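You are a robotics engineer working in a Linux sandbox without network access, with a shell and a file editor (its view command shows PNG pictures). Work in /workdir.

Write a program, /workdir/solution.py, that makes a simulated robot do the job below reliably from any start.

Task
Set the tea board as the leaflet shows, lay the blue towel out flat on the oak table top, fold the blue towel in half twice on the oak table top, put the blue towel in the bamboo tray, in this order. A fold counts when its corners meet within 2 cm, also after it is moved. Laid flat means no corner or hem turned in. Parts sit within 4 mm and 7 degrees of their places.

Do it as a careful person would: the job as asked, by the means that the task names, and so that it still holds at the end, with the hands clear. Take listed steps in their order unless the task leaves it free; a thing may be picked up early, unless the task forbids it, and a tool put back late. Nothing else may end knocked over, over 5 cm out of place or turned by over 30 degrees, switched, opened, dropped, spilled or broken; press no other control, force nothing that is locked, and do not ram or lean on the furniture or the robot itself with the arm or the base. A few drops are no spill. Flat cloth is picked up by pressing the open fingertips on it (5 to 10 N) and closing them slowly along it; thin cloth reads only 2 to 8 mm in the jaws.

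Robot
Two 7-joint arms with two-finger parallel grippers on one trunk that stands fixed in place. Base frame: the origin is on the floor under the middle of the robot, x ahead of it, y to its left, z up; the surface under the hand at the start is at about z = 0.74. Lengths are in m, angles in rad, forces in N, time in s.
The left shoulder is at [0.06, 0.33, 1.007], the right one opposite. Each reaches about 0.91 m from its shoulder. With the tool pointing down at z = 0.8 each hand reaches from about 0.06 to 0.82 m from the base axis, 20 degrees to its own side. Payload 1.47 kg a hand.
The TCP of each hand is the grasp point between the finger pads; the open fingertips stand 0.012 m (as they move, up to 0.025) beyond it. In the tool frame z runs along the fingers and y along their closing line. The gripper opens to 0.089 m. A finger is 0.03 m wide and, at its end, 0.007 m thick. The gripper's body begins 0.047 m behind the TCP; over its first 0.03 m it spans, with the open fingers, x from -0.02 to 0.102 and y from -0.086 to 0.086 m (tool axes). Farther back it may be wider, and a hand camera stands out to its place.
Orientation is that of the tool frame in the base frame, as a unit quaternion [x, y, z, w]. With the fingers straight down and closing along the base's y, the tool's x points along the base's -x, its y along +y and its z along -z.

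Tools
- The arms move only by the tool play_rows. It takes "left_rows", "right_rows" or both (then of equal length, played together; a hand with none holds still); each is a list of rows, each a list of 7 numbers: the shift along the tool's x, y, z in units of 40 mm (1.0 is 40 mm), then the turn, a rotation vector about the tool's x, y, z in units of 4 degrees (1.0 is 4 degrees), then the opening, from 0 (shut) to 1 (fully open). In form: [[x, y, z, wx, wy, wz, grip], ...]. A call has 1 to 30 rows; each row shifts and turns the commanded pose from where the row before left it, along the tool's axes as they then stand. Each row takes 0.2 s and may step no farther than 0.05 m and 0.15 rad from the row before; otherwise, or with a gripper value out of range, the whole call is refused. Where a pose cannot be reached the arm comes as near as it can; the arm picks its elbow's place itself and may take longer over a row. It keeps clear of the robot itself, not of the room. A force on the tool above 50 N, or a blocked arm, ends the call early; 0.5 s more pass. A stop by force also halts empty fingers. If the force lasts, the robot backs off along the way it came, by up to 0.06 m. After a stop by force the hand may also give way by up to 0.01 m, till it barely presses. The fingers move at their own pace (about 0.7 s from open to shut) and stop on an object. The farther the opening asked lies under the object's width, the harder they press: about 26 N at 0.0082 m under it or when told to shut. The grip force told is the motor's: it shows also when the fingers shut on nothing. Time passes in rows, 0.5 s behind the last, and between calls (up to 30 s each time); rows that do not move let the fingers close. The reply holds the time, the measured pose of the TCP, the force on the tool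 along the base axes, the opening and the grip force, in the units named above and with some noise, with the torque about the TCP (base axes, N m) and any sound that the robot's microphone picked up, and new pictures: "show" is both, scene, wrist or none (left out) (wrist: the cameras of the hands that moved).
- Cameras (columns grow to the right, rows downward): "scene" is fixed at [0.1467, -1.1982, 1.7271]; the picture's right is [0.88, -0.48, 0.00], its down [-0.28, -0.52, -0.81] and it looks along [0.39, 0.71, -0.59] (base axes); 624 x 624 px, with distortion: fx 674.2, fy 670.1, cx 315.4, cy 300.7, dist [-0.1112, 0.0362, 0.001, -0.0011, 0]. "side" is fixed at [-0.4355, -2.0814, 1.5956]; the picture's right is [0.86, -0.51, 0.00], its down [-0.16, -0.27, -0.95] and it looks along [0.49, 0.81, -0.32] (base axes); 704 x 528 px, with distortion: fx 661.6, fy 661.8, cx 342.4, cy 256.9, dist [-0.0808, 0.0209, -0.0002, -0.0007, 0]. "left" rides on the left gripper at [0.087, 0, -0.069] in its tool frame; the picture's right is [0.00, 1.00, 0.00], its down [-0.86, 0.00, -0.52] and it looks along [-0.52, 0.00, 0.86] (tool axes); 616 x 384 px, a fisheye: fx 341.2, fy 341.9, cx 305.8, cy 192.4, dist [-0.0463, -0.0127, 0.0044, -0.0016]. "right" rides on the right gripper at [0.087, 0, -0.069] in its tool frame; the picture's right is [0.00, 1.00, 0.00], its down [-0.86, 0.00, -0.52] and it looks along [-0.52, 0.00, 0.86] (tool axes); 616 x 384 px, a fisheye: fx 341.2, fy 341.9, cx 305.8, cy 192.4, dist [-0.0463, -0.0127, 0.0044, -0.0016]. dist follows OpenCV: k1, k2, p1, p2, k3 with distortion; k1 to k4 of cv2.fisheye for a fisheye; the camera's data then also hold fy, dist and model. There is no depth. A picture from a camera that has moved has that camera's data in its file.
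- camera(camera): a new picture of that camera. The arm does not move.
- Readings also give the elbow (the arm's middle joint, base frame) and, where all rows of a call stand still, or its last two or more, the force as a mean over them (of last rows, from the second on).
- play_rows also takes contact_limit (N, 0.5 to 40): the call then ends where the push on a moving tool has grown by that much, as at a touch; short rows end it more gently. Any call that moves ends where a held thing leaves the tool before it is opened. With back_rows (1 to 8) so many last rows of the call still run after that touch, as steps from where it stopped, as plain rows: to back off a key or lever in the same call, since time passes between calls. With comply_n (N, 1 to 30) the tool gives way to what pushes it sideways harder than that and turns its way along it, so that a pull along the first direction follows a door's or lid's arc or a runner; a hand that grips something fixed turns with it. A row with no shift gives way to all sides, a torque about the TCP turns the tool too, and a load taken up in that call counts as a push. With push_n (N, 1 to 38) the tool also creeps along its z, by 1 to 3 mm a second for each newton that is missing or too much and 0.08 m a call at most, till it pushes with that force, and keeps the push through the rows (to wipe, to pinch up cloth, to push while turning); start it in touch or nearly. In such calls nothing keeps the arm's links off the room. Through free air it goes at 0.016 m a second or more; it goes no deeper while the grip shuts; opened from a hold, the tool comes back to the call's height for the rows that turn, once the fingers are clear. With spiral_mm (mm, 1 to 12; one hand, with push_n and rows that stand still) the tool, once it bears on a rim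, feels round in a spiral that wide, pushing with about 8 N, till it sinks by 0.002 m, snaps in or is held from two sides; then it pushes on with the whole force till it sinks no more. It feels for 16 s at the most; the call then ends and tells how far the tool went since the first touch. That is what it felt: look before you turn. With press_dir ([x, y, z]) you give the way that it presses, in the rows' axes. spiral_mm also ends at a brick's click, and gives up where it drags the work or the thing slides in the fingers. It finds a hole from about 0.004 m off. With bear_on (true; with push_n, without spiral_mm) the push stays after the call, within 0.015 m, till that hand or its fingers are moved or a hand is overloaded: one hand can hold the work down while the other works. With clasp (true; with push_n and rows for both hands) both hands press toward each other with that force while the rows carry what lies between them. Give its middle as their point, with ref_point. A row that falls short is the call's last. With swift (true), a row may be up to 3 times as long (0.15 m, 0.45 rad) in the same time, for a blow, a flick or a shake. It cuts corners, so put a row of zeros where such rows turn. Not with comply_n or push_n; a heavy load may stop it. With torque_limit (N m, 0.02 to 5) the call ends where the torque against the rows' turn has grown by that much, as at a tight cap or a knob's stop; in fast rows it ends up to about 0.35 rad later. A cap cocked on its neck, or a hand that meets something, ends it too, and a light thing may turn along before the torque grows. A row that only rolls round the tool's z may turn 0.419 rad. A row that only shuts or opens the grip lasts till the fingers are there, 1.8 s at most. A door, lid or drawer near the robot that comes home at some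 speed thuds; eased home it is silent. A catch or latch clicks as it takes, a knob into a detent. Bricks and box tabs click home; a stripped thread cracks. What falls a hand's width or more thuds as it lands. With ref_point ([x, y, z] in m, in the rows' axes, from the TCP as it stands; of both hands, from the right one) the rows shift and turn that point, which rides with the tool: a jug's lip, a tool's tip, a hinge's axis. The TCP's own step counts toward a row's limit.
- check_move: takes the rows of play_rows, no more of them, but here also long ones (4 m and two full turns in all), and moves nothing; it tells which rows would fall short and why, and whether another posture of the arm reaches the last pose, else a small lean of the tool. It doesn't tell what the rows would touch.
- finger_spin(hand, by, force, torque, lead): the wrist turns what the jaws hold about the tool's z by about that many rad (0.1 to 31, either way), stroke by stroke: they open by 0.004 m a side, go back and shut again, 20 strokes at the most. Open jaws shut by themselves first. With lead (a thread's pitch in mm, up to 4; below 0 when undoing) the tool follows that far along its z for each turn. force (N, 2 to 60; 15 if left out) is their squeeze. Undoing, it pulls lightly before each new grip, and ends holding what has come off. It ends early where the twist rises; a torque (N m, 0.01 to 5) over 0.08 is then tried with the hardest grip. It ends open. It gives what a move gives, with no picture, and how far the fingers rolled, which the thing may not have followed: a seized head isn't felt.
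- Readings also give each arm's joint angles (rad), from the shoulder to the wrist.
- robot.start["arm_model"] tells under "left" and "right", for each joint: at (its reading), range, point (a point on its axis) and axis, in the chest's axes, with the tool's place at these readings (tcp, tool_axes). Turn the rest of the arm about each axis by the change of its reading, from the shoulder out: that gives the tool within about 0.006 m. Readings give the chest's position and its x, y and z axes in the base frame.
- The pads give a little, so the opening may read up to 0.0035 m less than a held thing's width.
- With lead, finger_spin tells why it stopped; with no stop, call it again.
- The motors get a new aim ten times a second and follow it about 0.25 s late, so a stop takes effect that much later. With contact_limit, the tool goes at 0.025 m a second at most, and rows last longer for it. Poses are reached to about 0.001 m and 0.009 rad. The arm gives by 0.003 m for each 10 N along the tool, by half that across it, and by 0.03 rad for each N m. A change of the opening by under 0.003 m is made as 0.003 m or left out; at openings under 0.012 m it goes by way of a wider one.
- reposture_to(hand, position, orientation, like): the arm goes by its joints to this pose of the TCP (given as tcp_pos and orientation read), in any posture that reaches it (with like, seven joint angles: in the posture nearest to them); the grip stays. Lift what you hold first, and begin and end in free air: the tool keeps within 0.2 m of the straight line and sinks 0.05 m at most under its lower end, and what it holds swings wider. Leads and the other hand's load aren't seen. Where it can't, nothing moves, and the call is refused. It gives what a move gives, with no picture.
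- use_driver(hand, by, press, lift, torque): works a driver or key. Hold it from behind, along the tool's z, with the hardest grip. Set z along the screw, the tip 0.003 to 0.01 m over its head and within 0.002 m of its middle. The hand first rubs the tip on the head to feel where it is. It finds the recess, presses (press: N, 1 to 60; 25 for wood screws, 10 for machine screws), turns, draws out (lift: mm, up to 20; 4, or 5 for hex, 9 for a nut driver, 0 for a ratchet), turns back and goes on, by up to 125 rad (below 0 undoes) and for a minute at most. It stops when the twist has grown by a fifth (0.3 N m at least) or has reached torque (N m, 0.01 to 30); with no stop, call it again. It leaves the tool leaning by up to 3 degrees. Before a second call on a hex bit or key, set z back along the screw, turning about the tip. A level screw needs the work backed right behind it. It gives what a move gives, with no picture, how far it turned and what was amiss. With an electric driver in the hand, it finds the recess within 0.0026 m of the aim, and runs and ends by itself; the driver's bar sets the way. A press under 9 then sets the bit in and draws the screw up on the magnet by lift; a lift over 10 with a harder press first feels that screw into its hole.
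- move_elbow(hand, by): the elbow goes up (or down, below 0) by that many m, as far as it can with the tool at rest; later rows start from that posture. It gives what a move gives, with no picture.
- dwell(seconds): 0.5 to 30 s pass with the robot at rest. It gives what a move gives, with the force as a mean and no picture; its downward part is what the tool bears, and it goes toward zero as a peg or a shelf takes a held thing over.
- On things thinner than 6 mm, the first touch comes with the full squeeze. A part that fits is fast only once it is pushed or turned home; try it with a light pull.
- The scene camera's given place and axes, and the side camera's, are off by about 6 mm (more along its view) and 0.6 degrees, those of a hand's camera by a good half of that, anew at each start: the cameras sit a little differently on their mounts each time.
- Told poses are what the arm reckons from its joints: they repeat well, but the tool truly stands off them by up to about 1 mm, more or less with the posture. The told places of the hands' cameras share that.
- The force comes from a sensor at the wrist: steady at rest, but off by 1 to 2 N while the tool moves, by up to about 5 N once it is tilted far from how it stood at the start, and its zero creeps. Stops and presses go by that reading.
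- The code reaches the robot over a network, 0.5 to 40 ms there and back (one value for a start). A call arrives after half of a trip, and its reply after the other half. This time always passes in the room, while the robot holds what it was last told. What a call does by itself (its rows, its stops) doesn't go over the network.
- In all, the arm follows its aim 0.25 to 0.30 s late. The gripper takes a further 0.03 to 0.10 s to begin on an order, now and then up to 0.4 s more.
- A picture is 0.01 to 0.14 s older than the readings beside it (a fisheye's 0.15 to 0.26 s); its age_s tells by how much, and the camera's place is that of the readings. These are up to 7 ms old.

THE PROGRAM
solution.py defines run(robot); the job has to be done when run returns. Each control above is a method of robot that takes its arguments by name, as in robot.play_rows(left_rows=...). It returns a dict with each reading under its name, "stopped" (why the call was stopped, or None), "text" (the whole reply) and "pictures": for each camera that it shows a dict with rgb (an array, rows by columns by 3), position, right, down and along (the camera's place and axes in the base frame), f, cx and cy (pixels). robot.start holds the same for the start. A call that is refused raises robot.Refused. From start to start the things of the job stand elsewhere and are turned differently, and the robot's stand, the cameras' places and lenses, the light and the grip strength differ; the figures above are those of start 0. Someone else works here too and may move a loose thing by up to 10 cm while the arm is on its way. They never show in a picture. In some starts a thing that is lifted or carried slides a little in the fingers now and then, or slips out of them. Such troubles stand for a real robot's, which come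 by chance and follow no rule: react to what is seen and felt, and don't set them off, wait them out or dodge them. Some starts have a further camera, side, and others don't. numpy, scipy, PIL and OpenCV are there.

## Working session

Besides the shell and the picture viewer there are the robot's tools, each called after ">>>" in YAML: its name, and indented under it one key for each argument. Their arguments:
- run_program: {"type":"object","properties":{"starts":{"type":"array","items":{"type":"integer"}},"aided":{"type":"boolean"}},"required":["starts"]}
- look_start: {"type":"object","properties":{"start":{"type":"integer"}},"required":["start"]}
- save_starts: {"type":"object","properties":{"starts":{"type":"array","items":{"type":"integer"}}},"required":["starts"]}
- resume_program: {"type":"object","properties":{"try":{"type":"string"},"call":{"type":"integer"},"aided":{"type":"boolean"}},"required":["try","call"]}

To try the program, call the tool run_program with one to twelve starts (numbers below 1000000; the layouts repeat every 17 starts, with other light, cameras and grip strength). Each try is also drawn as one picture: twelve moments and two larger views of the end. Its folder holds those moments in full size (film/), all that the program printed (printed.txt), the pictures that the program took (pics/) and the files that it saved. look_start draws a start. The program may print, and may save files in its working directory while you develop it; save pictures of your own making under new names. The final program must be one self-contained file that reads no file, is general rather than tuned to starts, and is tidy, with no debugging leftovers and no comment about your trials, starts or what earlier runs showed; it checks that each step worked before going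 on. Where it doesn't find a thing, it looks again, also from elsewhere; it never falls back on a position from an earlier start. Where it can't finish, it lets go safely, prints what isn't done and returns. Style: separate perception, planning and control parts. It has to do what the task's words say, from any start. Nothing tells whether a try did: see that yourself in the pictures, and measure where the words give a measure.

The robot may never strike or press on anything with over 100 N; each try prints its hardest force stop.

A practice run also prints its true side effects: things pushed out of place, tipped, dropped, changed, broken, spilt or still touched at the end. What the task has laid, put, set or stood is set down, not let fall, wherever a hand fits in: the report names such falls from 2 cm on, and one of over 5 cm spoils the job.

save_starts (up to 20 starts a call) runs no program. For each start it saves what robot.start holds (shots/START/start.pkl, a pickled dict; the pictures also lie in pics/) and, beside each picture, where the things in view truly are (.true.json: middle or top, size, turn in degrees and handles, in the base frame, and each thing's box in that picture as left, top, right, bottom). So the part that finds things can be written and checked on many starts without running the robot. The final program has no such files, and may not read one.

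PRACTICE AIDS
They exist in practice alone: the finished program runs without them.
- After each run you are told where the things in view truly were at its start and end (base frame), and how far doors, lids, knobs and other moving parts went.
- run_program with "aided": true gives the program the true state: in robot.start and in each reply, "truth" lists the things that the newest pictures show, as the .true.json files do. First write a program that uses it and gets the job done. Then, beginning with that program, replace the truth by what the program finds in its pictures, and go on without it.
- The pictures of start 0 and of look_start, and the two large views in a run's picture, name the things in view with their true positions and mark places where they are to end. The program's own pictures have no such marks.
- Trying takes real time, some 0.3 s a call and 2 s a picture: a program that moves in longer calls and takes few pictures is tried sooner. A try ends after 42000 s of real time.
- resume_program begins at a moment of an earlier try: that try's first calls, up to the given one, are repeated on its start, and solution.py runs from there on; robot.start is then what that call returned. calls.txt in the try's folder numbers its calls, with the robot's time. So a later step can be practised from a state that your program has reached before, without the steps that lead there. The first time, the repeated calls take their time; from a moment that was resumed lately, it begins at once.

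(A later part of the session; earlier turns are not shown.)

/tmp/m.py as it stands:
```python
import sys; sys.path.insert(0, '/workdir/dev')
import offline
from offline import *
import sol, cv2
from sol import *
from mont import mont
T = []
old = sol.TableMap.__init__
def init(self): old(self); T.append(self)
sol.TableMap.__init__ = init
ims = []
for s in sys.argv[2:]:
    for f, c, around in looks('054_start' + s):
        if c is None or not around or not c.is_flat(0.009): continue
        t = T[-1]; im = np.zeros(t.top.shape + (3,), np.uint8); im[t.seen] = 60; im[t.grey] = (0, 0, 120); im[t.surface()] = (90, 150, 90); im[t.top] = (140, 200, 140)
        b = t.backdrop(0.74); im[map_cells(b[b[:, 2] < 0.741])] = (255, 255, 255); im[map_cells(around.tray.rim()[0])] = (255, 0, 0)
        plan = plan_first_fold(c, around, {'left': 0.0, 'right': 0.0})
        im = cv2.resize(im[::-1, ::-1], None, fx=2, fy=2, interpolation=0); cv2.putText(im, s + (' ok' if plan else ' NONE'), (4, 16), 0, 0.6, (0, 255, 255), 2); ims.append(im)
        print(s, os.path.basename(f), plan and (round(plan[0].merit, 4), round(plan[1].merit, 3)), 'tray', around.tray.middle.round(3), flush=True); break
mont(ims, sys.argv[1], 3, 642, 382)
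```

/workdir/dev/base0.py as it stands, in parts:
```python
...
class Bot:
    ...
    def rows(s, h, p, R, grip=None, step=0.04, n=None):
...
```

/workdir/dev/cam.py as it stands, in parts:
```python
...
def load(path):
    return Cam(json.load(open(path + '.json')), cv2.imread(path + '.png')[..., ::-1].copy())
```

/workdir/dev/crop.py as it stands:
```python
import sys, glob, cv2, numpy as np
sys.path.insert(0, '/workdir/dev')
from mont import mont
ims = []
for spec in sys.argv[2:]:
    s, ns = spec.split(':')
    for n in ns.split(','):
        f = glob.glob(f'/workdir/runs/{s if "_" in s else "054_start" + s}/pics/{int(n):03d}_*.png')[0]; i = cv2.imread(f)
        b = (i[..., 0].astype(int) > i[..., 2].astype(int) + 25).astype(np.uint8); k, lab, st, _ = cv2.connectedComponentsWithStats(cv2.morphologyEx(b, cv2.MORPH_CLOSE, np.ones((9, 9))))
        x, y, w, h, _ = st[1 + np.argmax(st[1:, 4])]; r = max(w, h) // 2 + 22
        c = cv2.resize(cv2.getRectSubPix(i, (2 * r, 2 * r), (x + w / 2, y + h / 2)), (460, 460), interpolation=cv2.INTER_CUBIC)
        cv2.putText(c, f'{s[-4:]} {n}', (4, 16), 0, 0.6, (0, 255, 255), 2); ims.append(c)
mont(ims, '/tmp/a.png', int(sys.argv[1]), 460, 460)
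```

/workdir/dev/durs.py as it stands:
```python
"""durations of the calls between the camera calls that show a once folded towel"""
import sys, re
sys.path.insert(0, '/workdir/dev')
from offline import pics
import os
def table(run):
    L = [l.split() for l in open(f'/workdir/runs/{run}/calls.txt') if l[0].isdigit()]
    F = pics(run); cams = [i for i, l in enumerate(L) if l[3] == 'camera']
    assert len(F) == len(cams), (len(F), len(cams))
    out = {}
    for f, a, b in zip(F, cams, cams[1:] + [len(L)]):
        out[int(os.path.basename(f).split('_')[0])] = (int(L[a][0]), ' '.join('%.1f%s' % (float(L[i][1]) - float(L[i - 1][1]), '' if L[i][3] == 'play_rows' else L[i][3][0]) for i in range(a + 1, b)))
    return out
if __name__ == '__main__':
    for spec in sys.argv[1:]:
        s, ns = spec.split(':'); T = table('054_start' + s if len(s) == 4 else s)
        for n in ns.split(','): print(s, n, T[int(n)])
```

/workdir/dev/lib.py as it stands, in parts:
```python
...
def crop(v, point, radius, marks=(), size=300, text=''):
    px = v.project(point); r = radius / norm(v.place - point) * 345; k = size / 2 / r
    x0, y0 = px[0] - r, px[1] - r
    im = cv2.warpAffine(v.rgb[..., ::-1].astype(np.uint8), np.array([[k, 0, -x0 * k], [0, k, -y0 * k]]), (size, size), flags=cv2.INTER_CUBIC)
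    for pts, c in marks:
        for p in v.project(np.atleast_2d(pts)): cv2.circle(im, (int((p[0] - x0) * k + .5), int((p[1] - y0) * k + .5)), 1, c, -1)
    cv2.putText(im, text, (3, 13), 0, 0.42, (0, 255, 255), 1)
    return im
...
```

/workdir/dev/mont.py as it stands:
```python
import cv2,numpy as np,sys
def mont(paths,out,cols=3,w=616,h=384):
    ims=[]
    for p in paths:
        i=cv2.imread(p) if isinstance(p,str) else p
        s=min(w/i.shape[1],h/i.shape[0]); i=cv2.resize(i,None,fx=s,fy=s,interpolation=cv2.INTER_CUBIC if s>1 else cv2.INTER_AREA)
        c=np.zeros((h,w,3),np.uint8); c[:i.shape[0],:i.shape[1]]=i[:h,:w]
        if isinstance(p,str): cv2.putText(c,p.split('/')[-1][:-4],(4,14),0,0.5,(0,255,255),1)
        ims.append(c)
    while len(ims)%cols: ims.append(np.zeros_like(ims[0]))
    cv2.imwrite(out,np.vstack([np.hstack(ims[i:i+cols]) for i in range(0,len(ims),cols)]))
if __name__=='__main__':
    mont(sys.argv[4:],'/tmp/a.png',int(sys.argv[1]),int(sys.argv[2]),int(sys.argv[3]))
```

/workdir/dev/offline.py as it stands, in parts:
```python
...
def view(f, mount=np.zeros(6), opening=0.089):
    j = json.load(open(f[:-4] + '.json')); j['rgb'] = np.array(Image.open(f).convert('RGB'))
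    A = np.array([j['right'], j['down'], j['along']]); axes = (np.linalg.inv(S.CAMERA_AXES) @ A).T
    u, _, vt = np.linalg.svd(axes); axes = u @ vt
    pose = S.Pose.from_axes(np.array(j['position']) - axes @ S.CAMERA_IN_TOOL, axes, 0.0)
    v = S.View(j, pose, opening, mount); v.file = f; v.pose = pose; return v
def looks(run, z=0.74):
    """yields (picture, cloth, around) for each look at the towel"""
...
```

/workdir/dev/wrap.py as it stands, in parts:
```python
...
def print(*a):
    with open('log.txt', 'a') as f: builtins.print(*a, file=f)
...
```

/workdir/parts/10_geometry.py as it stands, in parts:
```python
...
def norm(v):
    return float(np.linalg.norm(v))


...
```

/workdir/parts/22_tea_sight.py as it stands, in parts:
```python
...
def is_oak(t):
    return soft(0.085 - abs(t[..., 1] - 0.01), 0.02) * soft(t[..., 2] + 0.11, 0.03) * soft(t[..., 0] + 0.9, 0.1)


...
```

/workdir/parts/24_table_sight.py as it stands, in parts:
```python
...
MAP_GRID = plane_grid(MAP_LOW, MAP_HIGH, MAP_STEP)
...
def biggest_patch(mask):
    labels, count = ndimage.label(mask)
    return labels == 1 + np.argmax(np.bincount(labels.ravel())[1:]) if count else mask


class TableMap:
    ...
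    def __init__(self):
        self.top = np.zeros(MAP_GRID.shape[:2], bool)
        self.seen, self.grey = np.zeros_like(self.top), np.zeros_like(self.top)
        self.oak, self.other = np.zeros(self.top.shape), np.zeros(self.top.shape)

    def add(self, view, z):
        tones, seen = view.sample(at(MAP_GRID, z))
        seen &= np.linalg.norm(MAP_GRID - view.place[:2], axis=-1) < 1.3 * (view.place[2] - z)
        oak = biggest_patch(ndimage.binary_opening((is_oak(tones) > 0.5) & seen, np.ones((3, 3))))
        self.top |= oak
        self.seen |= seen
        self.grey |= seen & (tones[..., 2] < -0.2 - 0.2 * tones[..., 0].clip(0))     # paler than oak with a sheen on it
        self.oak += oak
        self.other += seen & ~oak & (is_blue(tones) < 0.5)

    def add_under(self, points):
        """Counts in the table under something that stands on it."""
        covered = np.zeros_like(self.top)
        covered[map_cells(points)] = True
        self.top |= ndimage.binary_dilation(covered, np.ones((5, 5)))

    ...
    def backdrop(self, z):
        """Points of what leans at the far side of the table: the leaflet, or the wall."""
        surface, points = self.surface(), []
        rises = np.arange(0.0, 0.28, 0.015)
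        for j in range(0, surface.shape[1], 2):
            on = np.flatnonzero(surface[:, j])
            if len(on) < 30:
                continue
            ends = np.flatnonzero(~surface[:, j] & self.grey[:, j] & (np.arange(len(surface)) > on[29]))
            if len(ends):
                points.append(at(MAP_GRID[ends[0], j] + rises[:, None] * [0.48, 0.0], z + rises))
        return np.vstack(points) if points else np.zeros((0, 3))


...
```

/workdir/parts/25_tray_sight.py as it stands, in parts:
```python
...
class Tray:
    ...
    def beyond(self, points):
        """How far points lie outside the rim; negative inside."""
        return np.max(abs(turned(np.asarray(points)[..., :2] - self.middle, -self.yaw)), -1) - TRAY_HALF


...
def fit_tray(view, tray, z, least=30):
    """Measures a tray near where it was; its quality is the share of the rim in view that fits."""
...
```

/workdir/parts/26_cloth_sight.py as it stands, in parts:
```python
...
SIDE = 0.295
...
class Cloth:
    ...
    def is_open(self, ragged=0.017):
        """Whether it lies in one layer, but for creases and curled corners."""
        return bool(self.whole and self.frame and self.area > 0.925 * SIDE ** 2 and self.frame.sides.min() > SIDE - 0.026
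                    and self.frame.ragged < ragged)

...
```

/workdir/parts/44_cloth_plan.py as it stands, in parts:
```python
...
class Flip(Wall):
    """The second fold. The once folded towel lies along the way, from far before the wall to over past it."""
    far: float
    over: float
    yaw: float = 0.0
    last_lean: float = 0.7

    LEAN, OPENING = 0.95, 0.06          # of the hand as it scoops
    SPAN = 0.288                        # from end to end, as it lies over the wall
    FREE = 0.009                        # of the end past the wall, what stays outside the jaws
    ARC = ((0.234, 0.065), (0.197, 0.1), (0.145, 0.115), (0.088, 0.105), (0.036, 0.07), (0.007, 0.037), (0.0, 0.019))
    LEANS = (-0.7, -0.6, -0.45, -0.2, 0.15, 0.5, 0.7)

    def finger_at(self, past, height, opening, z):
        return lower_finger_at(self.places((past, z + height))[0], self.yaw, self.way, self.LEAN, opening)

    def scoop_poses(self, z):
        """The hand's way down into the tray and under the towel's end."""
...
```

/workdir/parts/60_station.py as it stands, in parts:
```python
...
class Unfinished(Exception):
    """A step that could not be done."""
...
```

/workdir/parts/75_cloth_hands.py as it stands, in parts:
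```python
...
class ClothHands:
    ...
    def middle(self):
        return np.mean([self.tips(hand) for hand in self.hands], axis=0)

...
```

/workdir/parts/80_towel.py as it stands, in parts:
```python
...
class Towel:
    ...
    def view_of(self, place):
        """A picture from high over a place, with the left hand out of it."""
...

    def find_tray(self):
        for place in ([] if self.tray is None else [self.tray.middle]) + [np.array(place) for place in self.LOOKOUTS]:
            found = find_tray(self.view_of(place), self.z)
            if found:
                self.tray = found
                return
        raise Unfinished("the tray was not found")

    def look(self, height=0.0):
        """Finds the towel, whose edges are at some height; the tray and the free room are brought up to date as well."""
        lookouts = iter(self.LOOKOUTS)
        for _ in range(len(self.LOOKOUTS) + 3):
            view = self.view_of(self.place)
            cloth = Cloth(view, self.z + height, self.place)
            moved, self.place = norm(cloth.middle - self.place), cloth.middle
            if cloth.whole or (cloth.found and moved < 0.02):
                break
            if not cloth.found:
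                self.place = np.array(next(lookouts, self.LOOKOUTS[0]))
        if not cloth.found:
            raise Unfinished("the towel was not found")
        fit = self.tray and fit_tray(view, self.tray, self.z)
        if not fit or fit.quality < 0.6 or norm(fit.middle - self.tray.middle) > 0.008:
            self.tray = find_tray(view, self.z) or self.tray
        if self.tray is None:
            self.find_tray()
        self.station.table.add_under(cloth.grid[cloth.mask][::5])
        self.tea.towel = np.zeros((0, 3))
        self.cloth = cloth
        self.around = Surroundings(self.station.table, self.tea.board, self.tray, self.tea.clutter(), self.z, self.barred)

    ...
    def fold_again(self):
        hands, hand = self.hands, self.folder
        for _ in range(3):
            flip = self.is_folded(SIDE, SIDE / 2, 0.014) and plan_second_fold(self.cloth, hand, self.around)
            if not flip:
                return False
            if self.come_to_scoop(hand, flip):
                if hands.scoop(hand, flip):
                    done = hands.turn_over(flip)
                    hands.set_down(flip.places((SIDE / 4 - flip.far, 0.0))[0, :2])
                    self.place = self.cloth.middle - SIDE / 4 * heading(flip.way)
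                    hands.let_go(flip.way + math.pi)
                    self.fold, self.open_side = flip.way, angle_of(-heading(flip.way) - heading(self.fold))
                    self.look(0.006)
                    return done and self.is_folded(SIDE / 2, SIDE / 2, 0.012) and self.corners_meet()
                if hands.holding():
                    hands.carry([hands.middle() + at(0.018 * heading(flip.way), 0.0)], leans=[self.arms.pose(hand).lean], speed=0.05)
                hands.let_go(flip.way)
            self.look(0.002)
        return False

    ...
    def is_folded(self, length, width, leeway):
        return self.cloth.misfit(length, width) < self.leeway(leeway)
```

View /tmp/a.png

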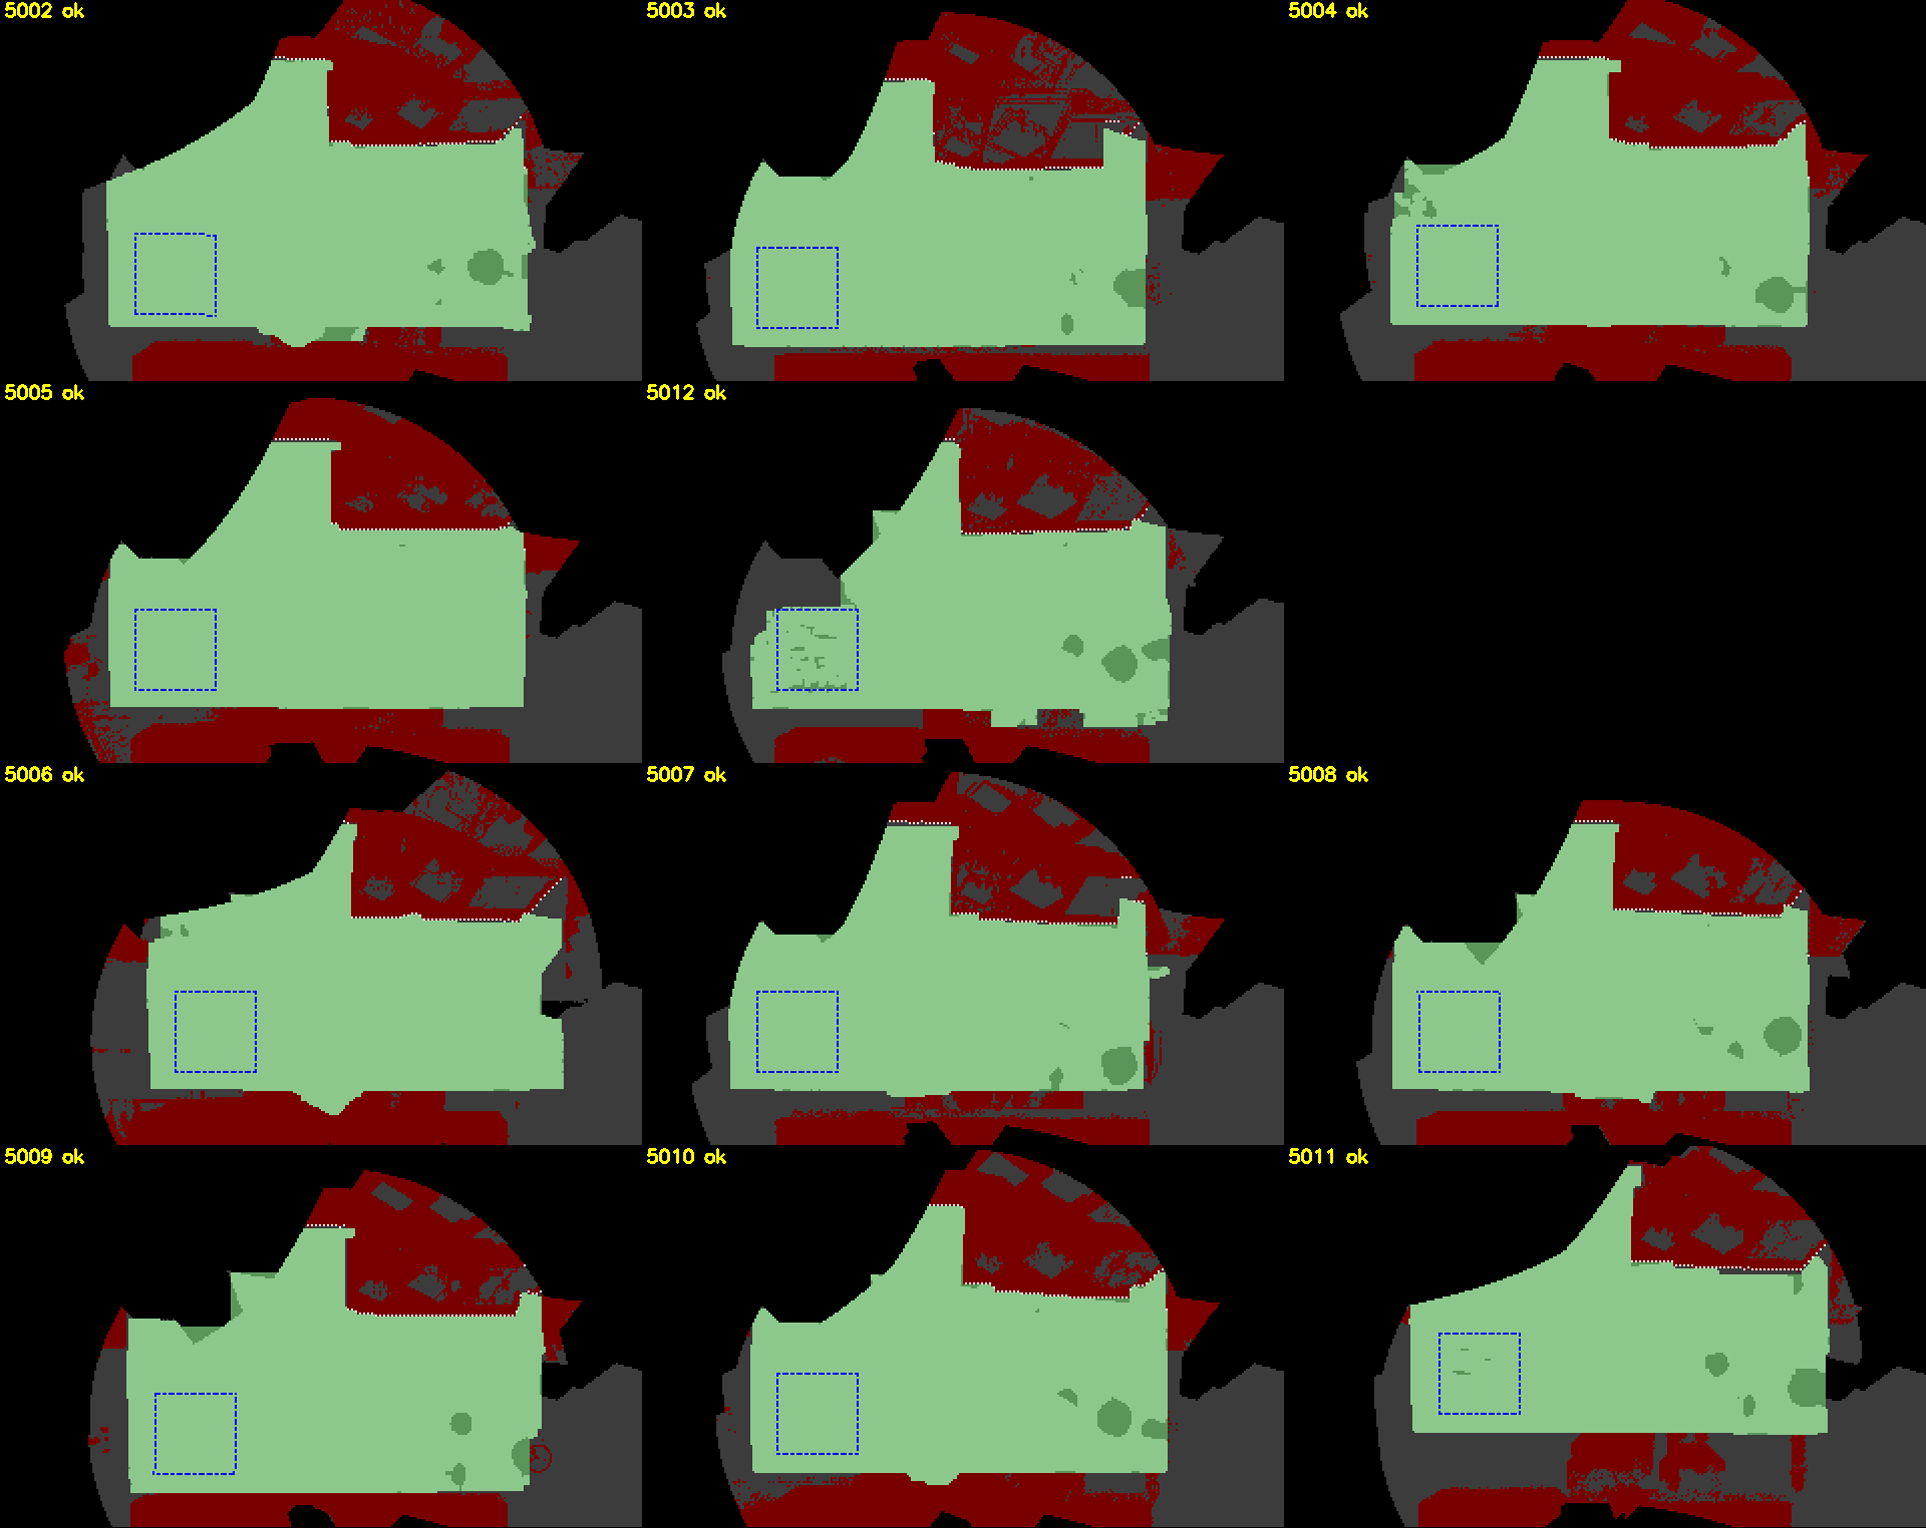

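```bash
cd /workdir; python3 - <<'E'
def sub(path, a, b):
    s = open(path).read(); assert s.count(a) == 1, (path, a, s.count(a)); open(path, 'w').write(s.replace(a, b))
p = 'parts/24_table_sight.py'
sub(p, "self.seen, self.grey = ", "self.seen, self.foreign = ")
sub(p, """        oak = biggest_patch(ndimage.binary_opening((is_oak(tones) > 0.5) & seen, np.ones((3, 3))))
""", """        wooden = is_oak(tones) > 0.5
        sheen = (tones[..., 0] > 0.1) & (tones[..., 2] > -0.17 - 0.25 * tones[..., 0])
        oak = biggest_patch(ndimage.binary_opening(wooden & seen, np.ones((3, 3))))
""")
sub(p, "        self.grey |= seen & (tones[..., 2] < -0.2 - 0.2 * tones[..., 0].clip(0))     # paler than oak with a sheen on it\n",
       "        self.foreign |= ndimage.binary_opening(seen & ~wooden & ~sheen, np.ones((2, 2)))\n")
sub(p, "self.grey[:, j]", "self.foreign[:, j]")
p = 'parts/80_towel.py'
sub(p, '''    def find_tray(self):
        for place in ([] if self.tray is None else [self.tray.middle]) + [np.array(place) for place in self.LOOKOUTS]:
            found = find_tray(self.view_of(place), self.z)
            if found:
                self.tray = found
                return
        raise Unfinished("the tray was not found")
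''', '''    def follow_tray(self, view):
        """Keeps up with small shifts of the tray. One that is new, or seems to be elsewhere, is measured from right above."""
        fit = self.tray and fit_tray(view, self.tray, self.z)
        if fit and fit.quality > 0.6 and norm(fit.middle - self.tray.middle) < 0.008:
            self.tray = fit if fit.quality > 0.85 else self.tray
            return
        found = find_tray(view, self.z)
        if self.tray and (not found or norm(found.middle - self.tray.middle) < 0.004):
            return
        for place in self.LOOKOUTS:
            found = found or find_tray(self.view_of(np.array(place)), self.z)
        if not found:
            raise Unfinished("the tray was not found")
        self.tray = find_tray(self.view_of(found.middle), self.z) or found
        self.station.table.add_under(MAP_GRID[self.tray.beyond(MAP_GRID) < 0.02])
''')
sub(p, '''        fit = self.tray and fit_tray(view, self.tray, self.z)
        if not fit or fit.quality < 0.6 or norm(fit.middle - self.tray.middle) > 0.008:
            self.tray = find_tray(view, self.z) or self.tray
        if self.tray is None:
            self.find_tray()
''', '''        self.follow_tray(view)
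''')
sub(p, "flip = self.is_folded(SIDE, SIDE / 2, 0.014)", "flip = self.is_folded(SIDE + 0.005, SIDE / 2, 0.014)")
sub('parts/44_cloth_plan.py', "FREE = 0.009 ", "FREE = 0.0085")
E
sed -i 's/t.grey/t.foreign/' /tmp/m.py
cat > /tmp/w.py <<'E'
import sys; sys.path.insert(0, '/workdir/dev')
from offline import *
from sol import *
import pickle
for s in sys.argv[1:]:
    run = '054_start' + s; rows = []; views = []
    for f, c, around in looks(run):
        if c is None: rows.append((int(os.path.basename(f).split('_')[0]), None)); continue
        F = c.frame; views.append((c.view, c.middle))
        rows.append((int(os.path.basename(f).split('_')[0]), dict(area=c.area / SIDE ** 2, whole=c.whole, open=c.is_open(), sides=F and F.sides, gaps=F and F.gaps, rag=F and F.ragged, mid=c.middle)))
        tray = around.tray if around else None
    pickle.dump(rows, open(f'/tmp/rows{s}.pkl', 'wb'))
    v = views[-1][0]; direct = find_tray(v, 0.74)
    true = (direct or tray).middle; true = np.round((true - [0.03, 0.01]) / 0.05) * 0.05 + [0.03, 0.01]
    t = Tray(true, 0.0); errs = []; moves = 0
    for v, m in views:
        fit = fit_tray(v, t, 0.74)
        if fit.quality > 0.6 and norm(fit.middle - t.middle) < 0.008: t = fit if fit.quality > 0.85 else t
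        else:
            found = find_tray(v, 0.74); moves += bool(found and norm(found.middle - t.middle) >= 0.004)
        errs.append([*(1000 * (t.middle - true)), math.degrees(t.yaw)])
    errs = np.array(errs)
    print(s, 'true', true.round(2), 'last view', direct and (direct.middle.round(4), round(direct.quality, 2)), 'drift', errs.min(0).round(1), errs.max(0).round(1), 'remeasures', moves, 'of', len(views), flush=True)
E
(python3 /tmp/m.py /tmp/m1.png 5003 5012 5006 > /tmp/u3.txt 2>&1; python3 /tmp/w.py 5001 5002 5003 5009 5011 5007 > /tmp/u1.txt 2>&1) & (python3 /tmp/w.py 5004 5005 5006 5008 5010 5012 > /tmp/u2.txt 2>&1); wait; cat /tmp/u3.txt /tmp/u1.txt /tmp/u2.txt
```

```text
5003 229_right.png (np.float64(0.0098), np.float64(0.015)) tray [0.331 0.41 ]
5012 187_right.png (np.float64(0.0021), np.float64(0.028)) tray [0.38 0.36]
5006 227_right.png (np.float64(0.0021), np.float64(0.026)) tray [0.38 0.26]
5001 true [0.33 0.46] last view (array([0.3305, 0.4636]), 0.97) drift [-0.4  2.6 -0. ] [1.1 3.6 0.7] remeasures 0 of 8
5002 true [0.38 0.36] last view (array([0.3801, 0.3604]), 0.97) drift [-0.9 -0.4 -0.3] [1.8 2.8 0.8] remeasures 0 of 34
5003 true [0.33 0.41] last view (array([0.3305, 0.4132]), 0.93) drift [-1.3 -0.7 -0.4] [1.7 6.5 1.3] remeasures 0 of 72
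5009 true [0.33 0.31] last view (array([0.3289, 0.3106]), 0.95) drift [-2.4  0.6 -0.2] [-0.2  4.6  0.5] remeasures 0 of 11
5011 true [0.48 0.31] last view (array([0.4796, 0.3088]), 0.97) drift [-0.4 -1.1 -0.4] [1.6 1.6 0.3] remeasures 0 of 11
5007 true [0.38 0.41] last view (array([0.3815, 0.4093]), 0.97) drift [ 0.1 -1.  -0.2] [3.7 1.2 0.5] remeasures 0 of 27
5004 true [0.38 0.36] last view (array([0.3823, 0.366 ]), 0.97) drift [ 1.6  1.1 -0.7] [ 4.7 10.1  0.8] remeasures 0 of 40
5005 true [0.38 0.36] last view (array([0.382 , 0.3579]), 0.97) drift [ 0.8 -4.  -0. ] [3.3 1.3 1.1] remeasures 0 of 26
5006 true [0.38 0.26] last view (array([0.379 , 0.2615]), 0.96) drift [-1.1 -2.4 -0.6] [2.7 6.  0.8] remeasures 0 of 54
5008 true [0.38 0.36] last view (array([0.3801, 0.3629]), 0.97) drift [-0.6  1.4 -0.3] [2.9 7.8 1.6] remeasures 0 of 64
5010 true [0.38 0.36] last view (array([0.3805, 0.3587]), 0.96) drift [-0.1 -1.5 -0.1] [1.9 0.9 0.7] remeasures 0 of 15
5012 true [0.38 0.36] last view (array([0.3804, 0.3619]), 0.96) drift [-0.3 -2.6 -0.4] [1.9 4.4 0.4] remeasures 0 of 78
```

View /tmp/m1.png

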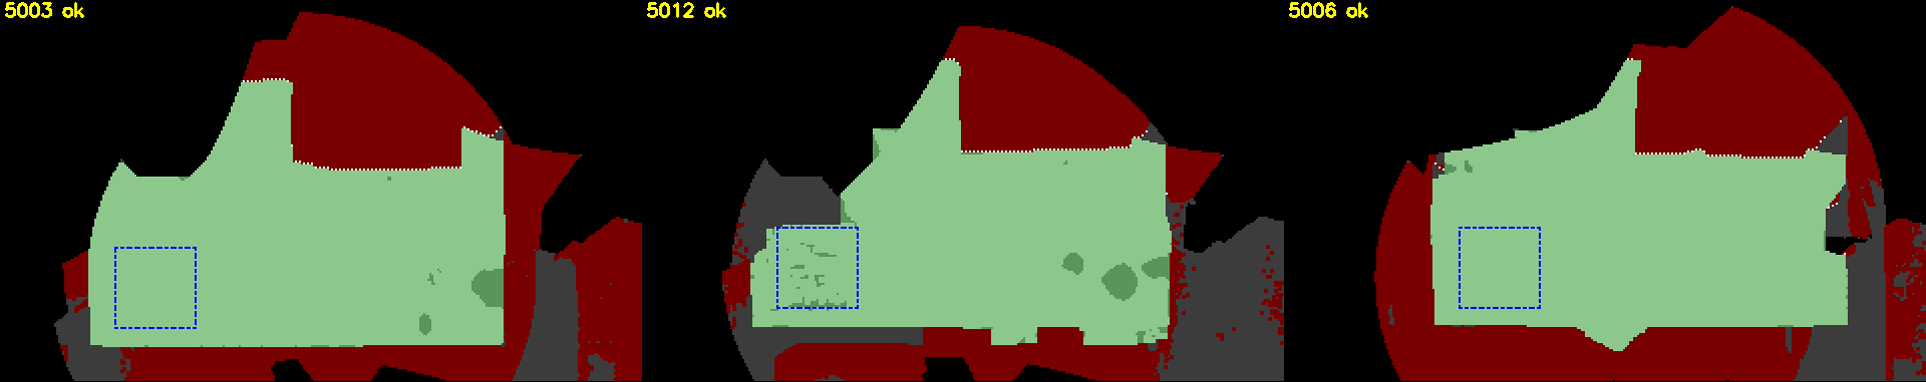

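```bash
cd /workdir; cat > /tmp/x.py <<'E'
import sys; sys.path.insert(0, '/workdir/dev')
from offline import *
from sol import *
for s in sys.argv[1:]:
    t = Tray(np.array([0.38, 0.36]), 0.0); true = t.middle.copy(); out = []
    for f, c, around in looks('054_start' + s):
        if c is None: continue
        fit = fit_tray(c.view, t, 0.74)
        if fit.quality > 0.85 and norm(fit.middle - t.middle) < 0.008: t = fit
        e = 1000 * (fit.middle - true)
        out.append('%s a%.2f y%.2f: %.1f %.1f q%.2f' % (os.path.basename(f)[:3], c.area / SIDE ** 2, c.view.place[1], *e, fit.quality))
    print(s); print('\n'.join(' | '.join(out[i:i + 4]) for i in range(0, len(out), 4)))
E
(python3 /tmp/x.py 5004 > /tmp/u1.txt 2>&1) & (python3 /tmp/x.py 5008 > /tmp/u2.txt 2>&1); wait; cat /tmp/u1.txt /tmp/u2.txt
python3 - <<'E'
import pickle, numpy as np
for s in range(5001, 5012):
    R = pickle.load(open(f'/tmp/rows{s}.pkl', 'rb')); line = []; last = 0
    for n, r in R:
        if r is None:
            if n - last > 1: line.append('/')
            last = n; continue
        last = n
        if not r['whole']: continue
        if r['open']:
            need = max(r['gaps'].max(), r['rag'], (0.295 - r['sides'].min()) / 1.5)
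            line.append('%.0f%s' % (1000 * need, '' if r['area'] > 0.97 else '-'))
        else: line.append('a%.0f' % (10 * r['area']))
    print(s, ' '.join(line).replace(' / ', '/').replace('/ ', '/').replace('//', '/'))
E
```

```text
5004
153 a0.24 y0.02: 3.0 4.5 q0.96 | 156 a0.24 y0.08: 3.1 4.4 q0.97 | 178 a0.37 y-0.01: 2.5 4.7 q0.98 | 199 a0.95 y-0.00: 3.5 4.4 q0.98
201 a0.95 y0.01: 3.8 3.3 q0.97 | 209 a0.97 y0.01: 4.7 7.6 q0.99 | 217 a0.96 y0.01: 3.9 3.3 q0.97 | 225 a0.96 y0.01: 4.3 3.7 q0.98
233 a0.99 y0.01: 3.6 4.5 q0.97 | 251 a0.52 y0.06: 1.6 5.6 q0.95 | 253 a0.52 y0.06: 2.1 4.8 q0.94 | 263 a0.26 y0.00: 2.4 4.9 q0.96
283 a0.28 y0.25: 2.6 1.4 q0.97 | 302 a0.37 y-0.09: 3.3 2.9 q0.95 | 322 a0.84 y-0.02: 2.4 3.7 q0.97 | 342 a0.98 y-0.00: 3.6 4.1 q0.97
357 a0.53 y0.06: 1.9 2.7 q0.92 | 359 a0.53 y0.06: 2.0 2.7 q0.95 | 369 a0.26 y-0.00: 2.4 4.2 q0.96 | 388 a0.24 y0.25: 2.6 1.1 q0.97
405 a0.20 y-0.09: 3.6 4.3 q0.96 | 427 a0.86 y-0.01: 2.9 4.9 q0.98 | 429 a0.87 y0.01: 2.8 4.3 q1.00 | 440 a0.79 y0.01: 3.0 4.0 q1.00
460 a0.93 y0.01: 3.6 4.7 q0.99 | 462 a0.93 y0.02: 3.7 4.6 q0.98 | 470 a0.94 y0.02: 3.6 4.0 q0.98 | 477 a0.94 y0.02: 3.8 3.9 q0.98
484 a0.96 y0.02: 3.0 4.5 q0.96 | 492 a0.98 y0.01: 3.7 3.9 q0.98 | 512 a0.93 y-0.02: 2.5 4.5 q0.96 | 531 a0.94 y-0.02: 2.3 4.3 q0.96
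534 a0.94 y-0.01: 2.8 4.5 q0.98 | 541 a0.96 y-0.01: 2.7 4.5 q0.97 | 548 a0.98 y-0.01: 2.9 4.7 q0.98 | 555 a1.00 y-0.01: 2.7 3.8 q0.98
569 a0.53 y0.06: 2.1 5.5 q0.97 | 571 a0.53 y0.06: 2.2 5.2 q0.95 | 580 a0.27 y-0.00: 2.8 10.1 q0.96 | 599 a0.24 y0.25: 2.2 6.0 q0.97
5008
157 a0.33 y0.03: 0.1 2.0 q0.97 | 184 a0.99 y-0.04: 0.6 1.7 q0.96 | 207 a0.99 y-0.04: 0.5 1.4 q0.97 | 222 a0.52 y0.06: 0.5 2.2 q0.94
224 a0.52 y0.06: 0.6 2.1 q0.94 | 234 a0.27 y-0.00: 0.2 5.6 q0.97 | 263 a0.46 y-0.16: 2.0 5.2 q0.93 | 284 a0.87 y-0.03: 0.2 6.3 q0.98
303 a0.86 y-0.03: 0.4 6.2 q0.98 | 305 a0.86 y0.01: 0.2 5.2 q0.96 | 327 a0.79 y-0.03: 0.2 6.0 q0.97 | 347 a0.94 y-0.00: 1.1 5.7 q0.97
349 a0.94 y0.03: 1.5 6.2 q0.98 | 357 a0.94 y0.03: 2.3 5.6 q0.97 | 364 a0.97 y0.03: 1.4 6.0 q0.97 | 372 a0.97 y0.02: 1.8 6.8 q0.98
391 a1.00 y0.00: 1.5 6.2 q0.97 | 393 a1.00 y0.01: 1.8 6.2 q0.97 | 400 a1.00 y0.01: 2.1 5.9 q0.98 | 408 a1.00 y0.02: 1.9 6.4 q0.97
427 a1.00 y0.01: 1.1 5.8 q0.98 | 434 a1.01 y0.02: 2.9 6.5 q0.97 | 454 a1.00 y-0.04: 0.5 6.2 q0.96 | 461 a1.01 y-0.03: 0.5 6.4 q0.98
469 a1.00 y-0.03: 1.0 6.4 q0.98 | 489 a1.00 y-0.04: 0.0 5.4 q0.98 | 496 a1.00 y-0.03: -0.4 5.0 q0.97 | 503 a1.01 y-0.05: 0.5 4.6 q0.97
511 a1.01 y-0.06: 2.0 7.0 q0.97 | 531 a1.00 y-0.04: -0.4 6.3 q0.98 | 538 a1.01 y-0.04: -0.3 6.7 q0.98 | 545 a1.01 y-0.05: 1.4 7.0 q0.98
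567 a0.96 y-0.00: 1.7 6.2 q0.97 | 574 a0.97 y-0.00: 1.8 5.3 q0.97 | 582 a0.99 y-0.01: 1.0 6.2 q0.95 | 589 a0.99 y-0.02: 1.9 6.0 q0.98
608 a0.99 y-0.04: -0.0 5.5 q0.98 | 615 a1.00 y-0.04: 0.1 6.4 q0.97 | 635 a0.91 y-0.04: 0.1 6.3 q0.98 | 653 a0.88 y-0.04: 0.3 6.3 q0.98
670 a0.65 y-0.09: 0.2 4.3 q0.90 | 688 a0.78 y-0.01: 1.4 4.6 q0.97 | 690 a0.77 y-0.04: 0.5 6.0 q0.95 | 711 a0.98 y-0.04: 0.4 6.2 q0.98
718 a0.99 y-0.04: 0.2 6.8 q0.97 | 737 a1.00 y-0.04: 0.2 6.2 q0.98 | 750 a0.52 y0.06: -0.1 7.3 q0.92 | 769 a0.94 y-0.04: 0.5 6.3 q0.98
776 a0.97 y-0.03: -0.3 6.5 q0.96 | 783 a1.00 y-0.02: 0.0 6.7 q0.96 | 802 a0.98 y-0.04: -0.2 4.4 q0.97 | 810 a0.99 y-0.05: 0.1 5.3 q0.96
817 a1.00 y-0.06: 0.0 5.9 q0.97 | 836 a0.99 y-0.04: -0.0 6.0 q0.98 | 850 a0.53 y0.06: 0.1 5.4 q0.97 | 868 a0.88 y-0.04: -0.3 5.6 q0.98
888 a0.98 y-0.00: 1.8 6.3 q0.97 | 895 a0.99 y-0.00: 1.8 5.9 q0.97 | 902 a1.00 y-0.00: 1.9 6.0 q0.98 | 909 a1.00 y0.01: 1.7 6.4 q0.97
923 a0.52 y0.06: -0.6 7.8 q0.91 | 925 a0.52 y0.06: -0.4 7.8 q0.94 | 937 a0.26 y-0.00: 0.3 4.9 q0.96 | 956 a0.23 y0.25: 0.0 2.9 q0.97
5001 /////a2 a2/a5/11-/a5 a5 a3/a2
5002 /////a3/a4/a5/6/a5 a5 a5/a5/a9/10- 10 6/a5 a5 a5 a5 a5 a5 a5/a5/a5/a8/10 13 13/11 7/a5 a5 a3/a2
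5003 ///////a3/a9/12 9/7/a5 a5 a3/a4/a7/19- 17- 12 11/12/a9/17- a9/6/a5 a5 a3/a3/a6/a8/12- 12- 15 8 15/10 9 10 9/8 7/a5 a5 a5/a10 a10 a10 a10/a10/22- 19- 19- 10- 13-/a9/a9/a9/a7/a4/a4/a4/a5/a4/a4/a4/a4/a7 a8/13- 14- 10/a5 a5 a5/a5/a9
5004 /////a2 a2/a4/14- a10 15- 11- 6/a5 a5 a3/a3/a4/a8/7/a5 a5 a3/a2/a2/a9 a9/a8/15- 13- 16- 11- 8/a9/14- 13- 11 7/a5 a5 a3/a2
5005 ///a2////a2/a4/a7/7/a5 a5 a3/a3/a6/a9/13- 6/a5/a5/a5/a9/9 7/a5 a5 a3/a2
5006 //a2 a2////a2/a4/a6 a5/8 5/a5 a5 a3/a4/a4/a6/a8/10- 10- 12- 16- 12-/12-/10-/11-/a5/10- 17- a9/a10/10 10 12 11/14 10/12 11 10/11- a9/a9/12 9 8/10 9/16 8 6/a5 a5 a3/a2
5007 ///////////a3/a7/12- 10/9/9 5/a5 a5 a3/a3/a5/a9/a9/a8/11- 14 17- 9/11 9 10 7/a5 a5 a3/a2
5008 ///////a3/a10/7/a5 a5 a3/a5/a9/a9/a8/a9 a9 a10 a10/a10 13 9/11 9/11 8 9/12 10 11 10/11 10 10/11- 17- 10 11/9 9/a9/a9/a7/a8/8 12/5/a5/14- 16- 11/12 10 12/8/a5/a9/10 11 10 5/a5 a5 a3/a2
5009 /////a2/a8/12- 9- 8/6/a5 a5 a3/a2
5010 /////a3/a7/9- 11-/14- 13/8 7/a5 a5 a3/a2
5011 /////a3/a8/11/15/5/a5 a5 a3/a2
```

```bash
cd /workdir; python3 - <<'E'
import pickle, subprocess
R = pickle.load(open('/tmp/rows5003.pkl', 'rb'))
ns = [n for n, r in R if r and r['whole'] and 760 < n < 1040]
print(ns)
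subprocess.run(['python3', 'dev/crop.py', '5', '5003:' + ','.join(map(str, ns[:15]))])
subprocess.run(['python3', 'dev/durs.py', '5003:' + ','.join(str(n) for n, r in R if 840 < n < 1000)])
E
```

```text
5003 849 (785, '5.6 1.4m 1.2')
5003 853 (789, '1.8 1.6 9.3 1.2 4.6 2.1 4.2 0.9 1.4 1.2 0.9 3.6 1.4 1.5 5.8')
5003 870 (805, '3.6 1.1')
5003 873 (808, '1.0 1.6 9.8 4.7 2.1 4.3 1.7 1.4 1.2 1.0 2.1 2.0 1.1 3.2')
5003 888 (823, '4.6')
5003 890 (825, '1.1 1.6 8.5 1.2 1.2 1.1 1.8 1.4 3.9')
5003 901 (835, '4.3 1.2m 1.2')
5003 905 (839, '1.0 1.6 5.6 4.7 2.5 4.1 1.0 1.4 1.1 1.0 4.8 1.5m 1.3 2.0 4.3 1.5m')
5003 922 (856, '3.7 1.2')
5003 925 (859, '1.8 1.6 4.5 1.2 1.9 1.2 5.0 1.6 4.0 1.0 1.3 1.5 0.9 2.2 1.9 1.2 3.0 1.6m')
5003 945 (878, '5.3 1.5')
5003 948 (881, '1.0 1.6 9.4 1.1 1.2 1.2 5.2 1.2 4.2 1.0 1.4 1.1 1.0 2.1 2.0 1.2 5.3')
5003 966 (899, '4.4')
5003 968 (901, '1.0 1.6 8.6 1.2 1.1 1.2 1.3 1.4 3.6')
5003 978 (911, '3.4 1.4')
5003 981 (914, '1.0 1.6 6.3 4.8 1.5 4.0 1.0 1.4 1.1 1.0 2.2 1.9 1.2 3.1')
5003 997 (929, '1.5')
5003 999 (931, '3.1 1.2')
[769, 789, 807, 827, 849, 870, 888, 901, 922, 945, 966, 978, 997, 999, 1018, 1027, 1034]
```

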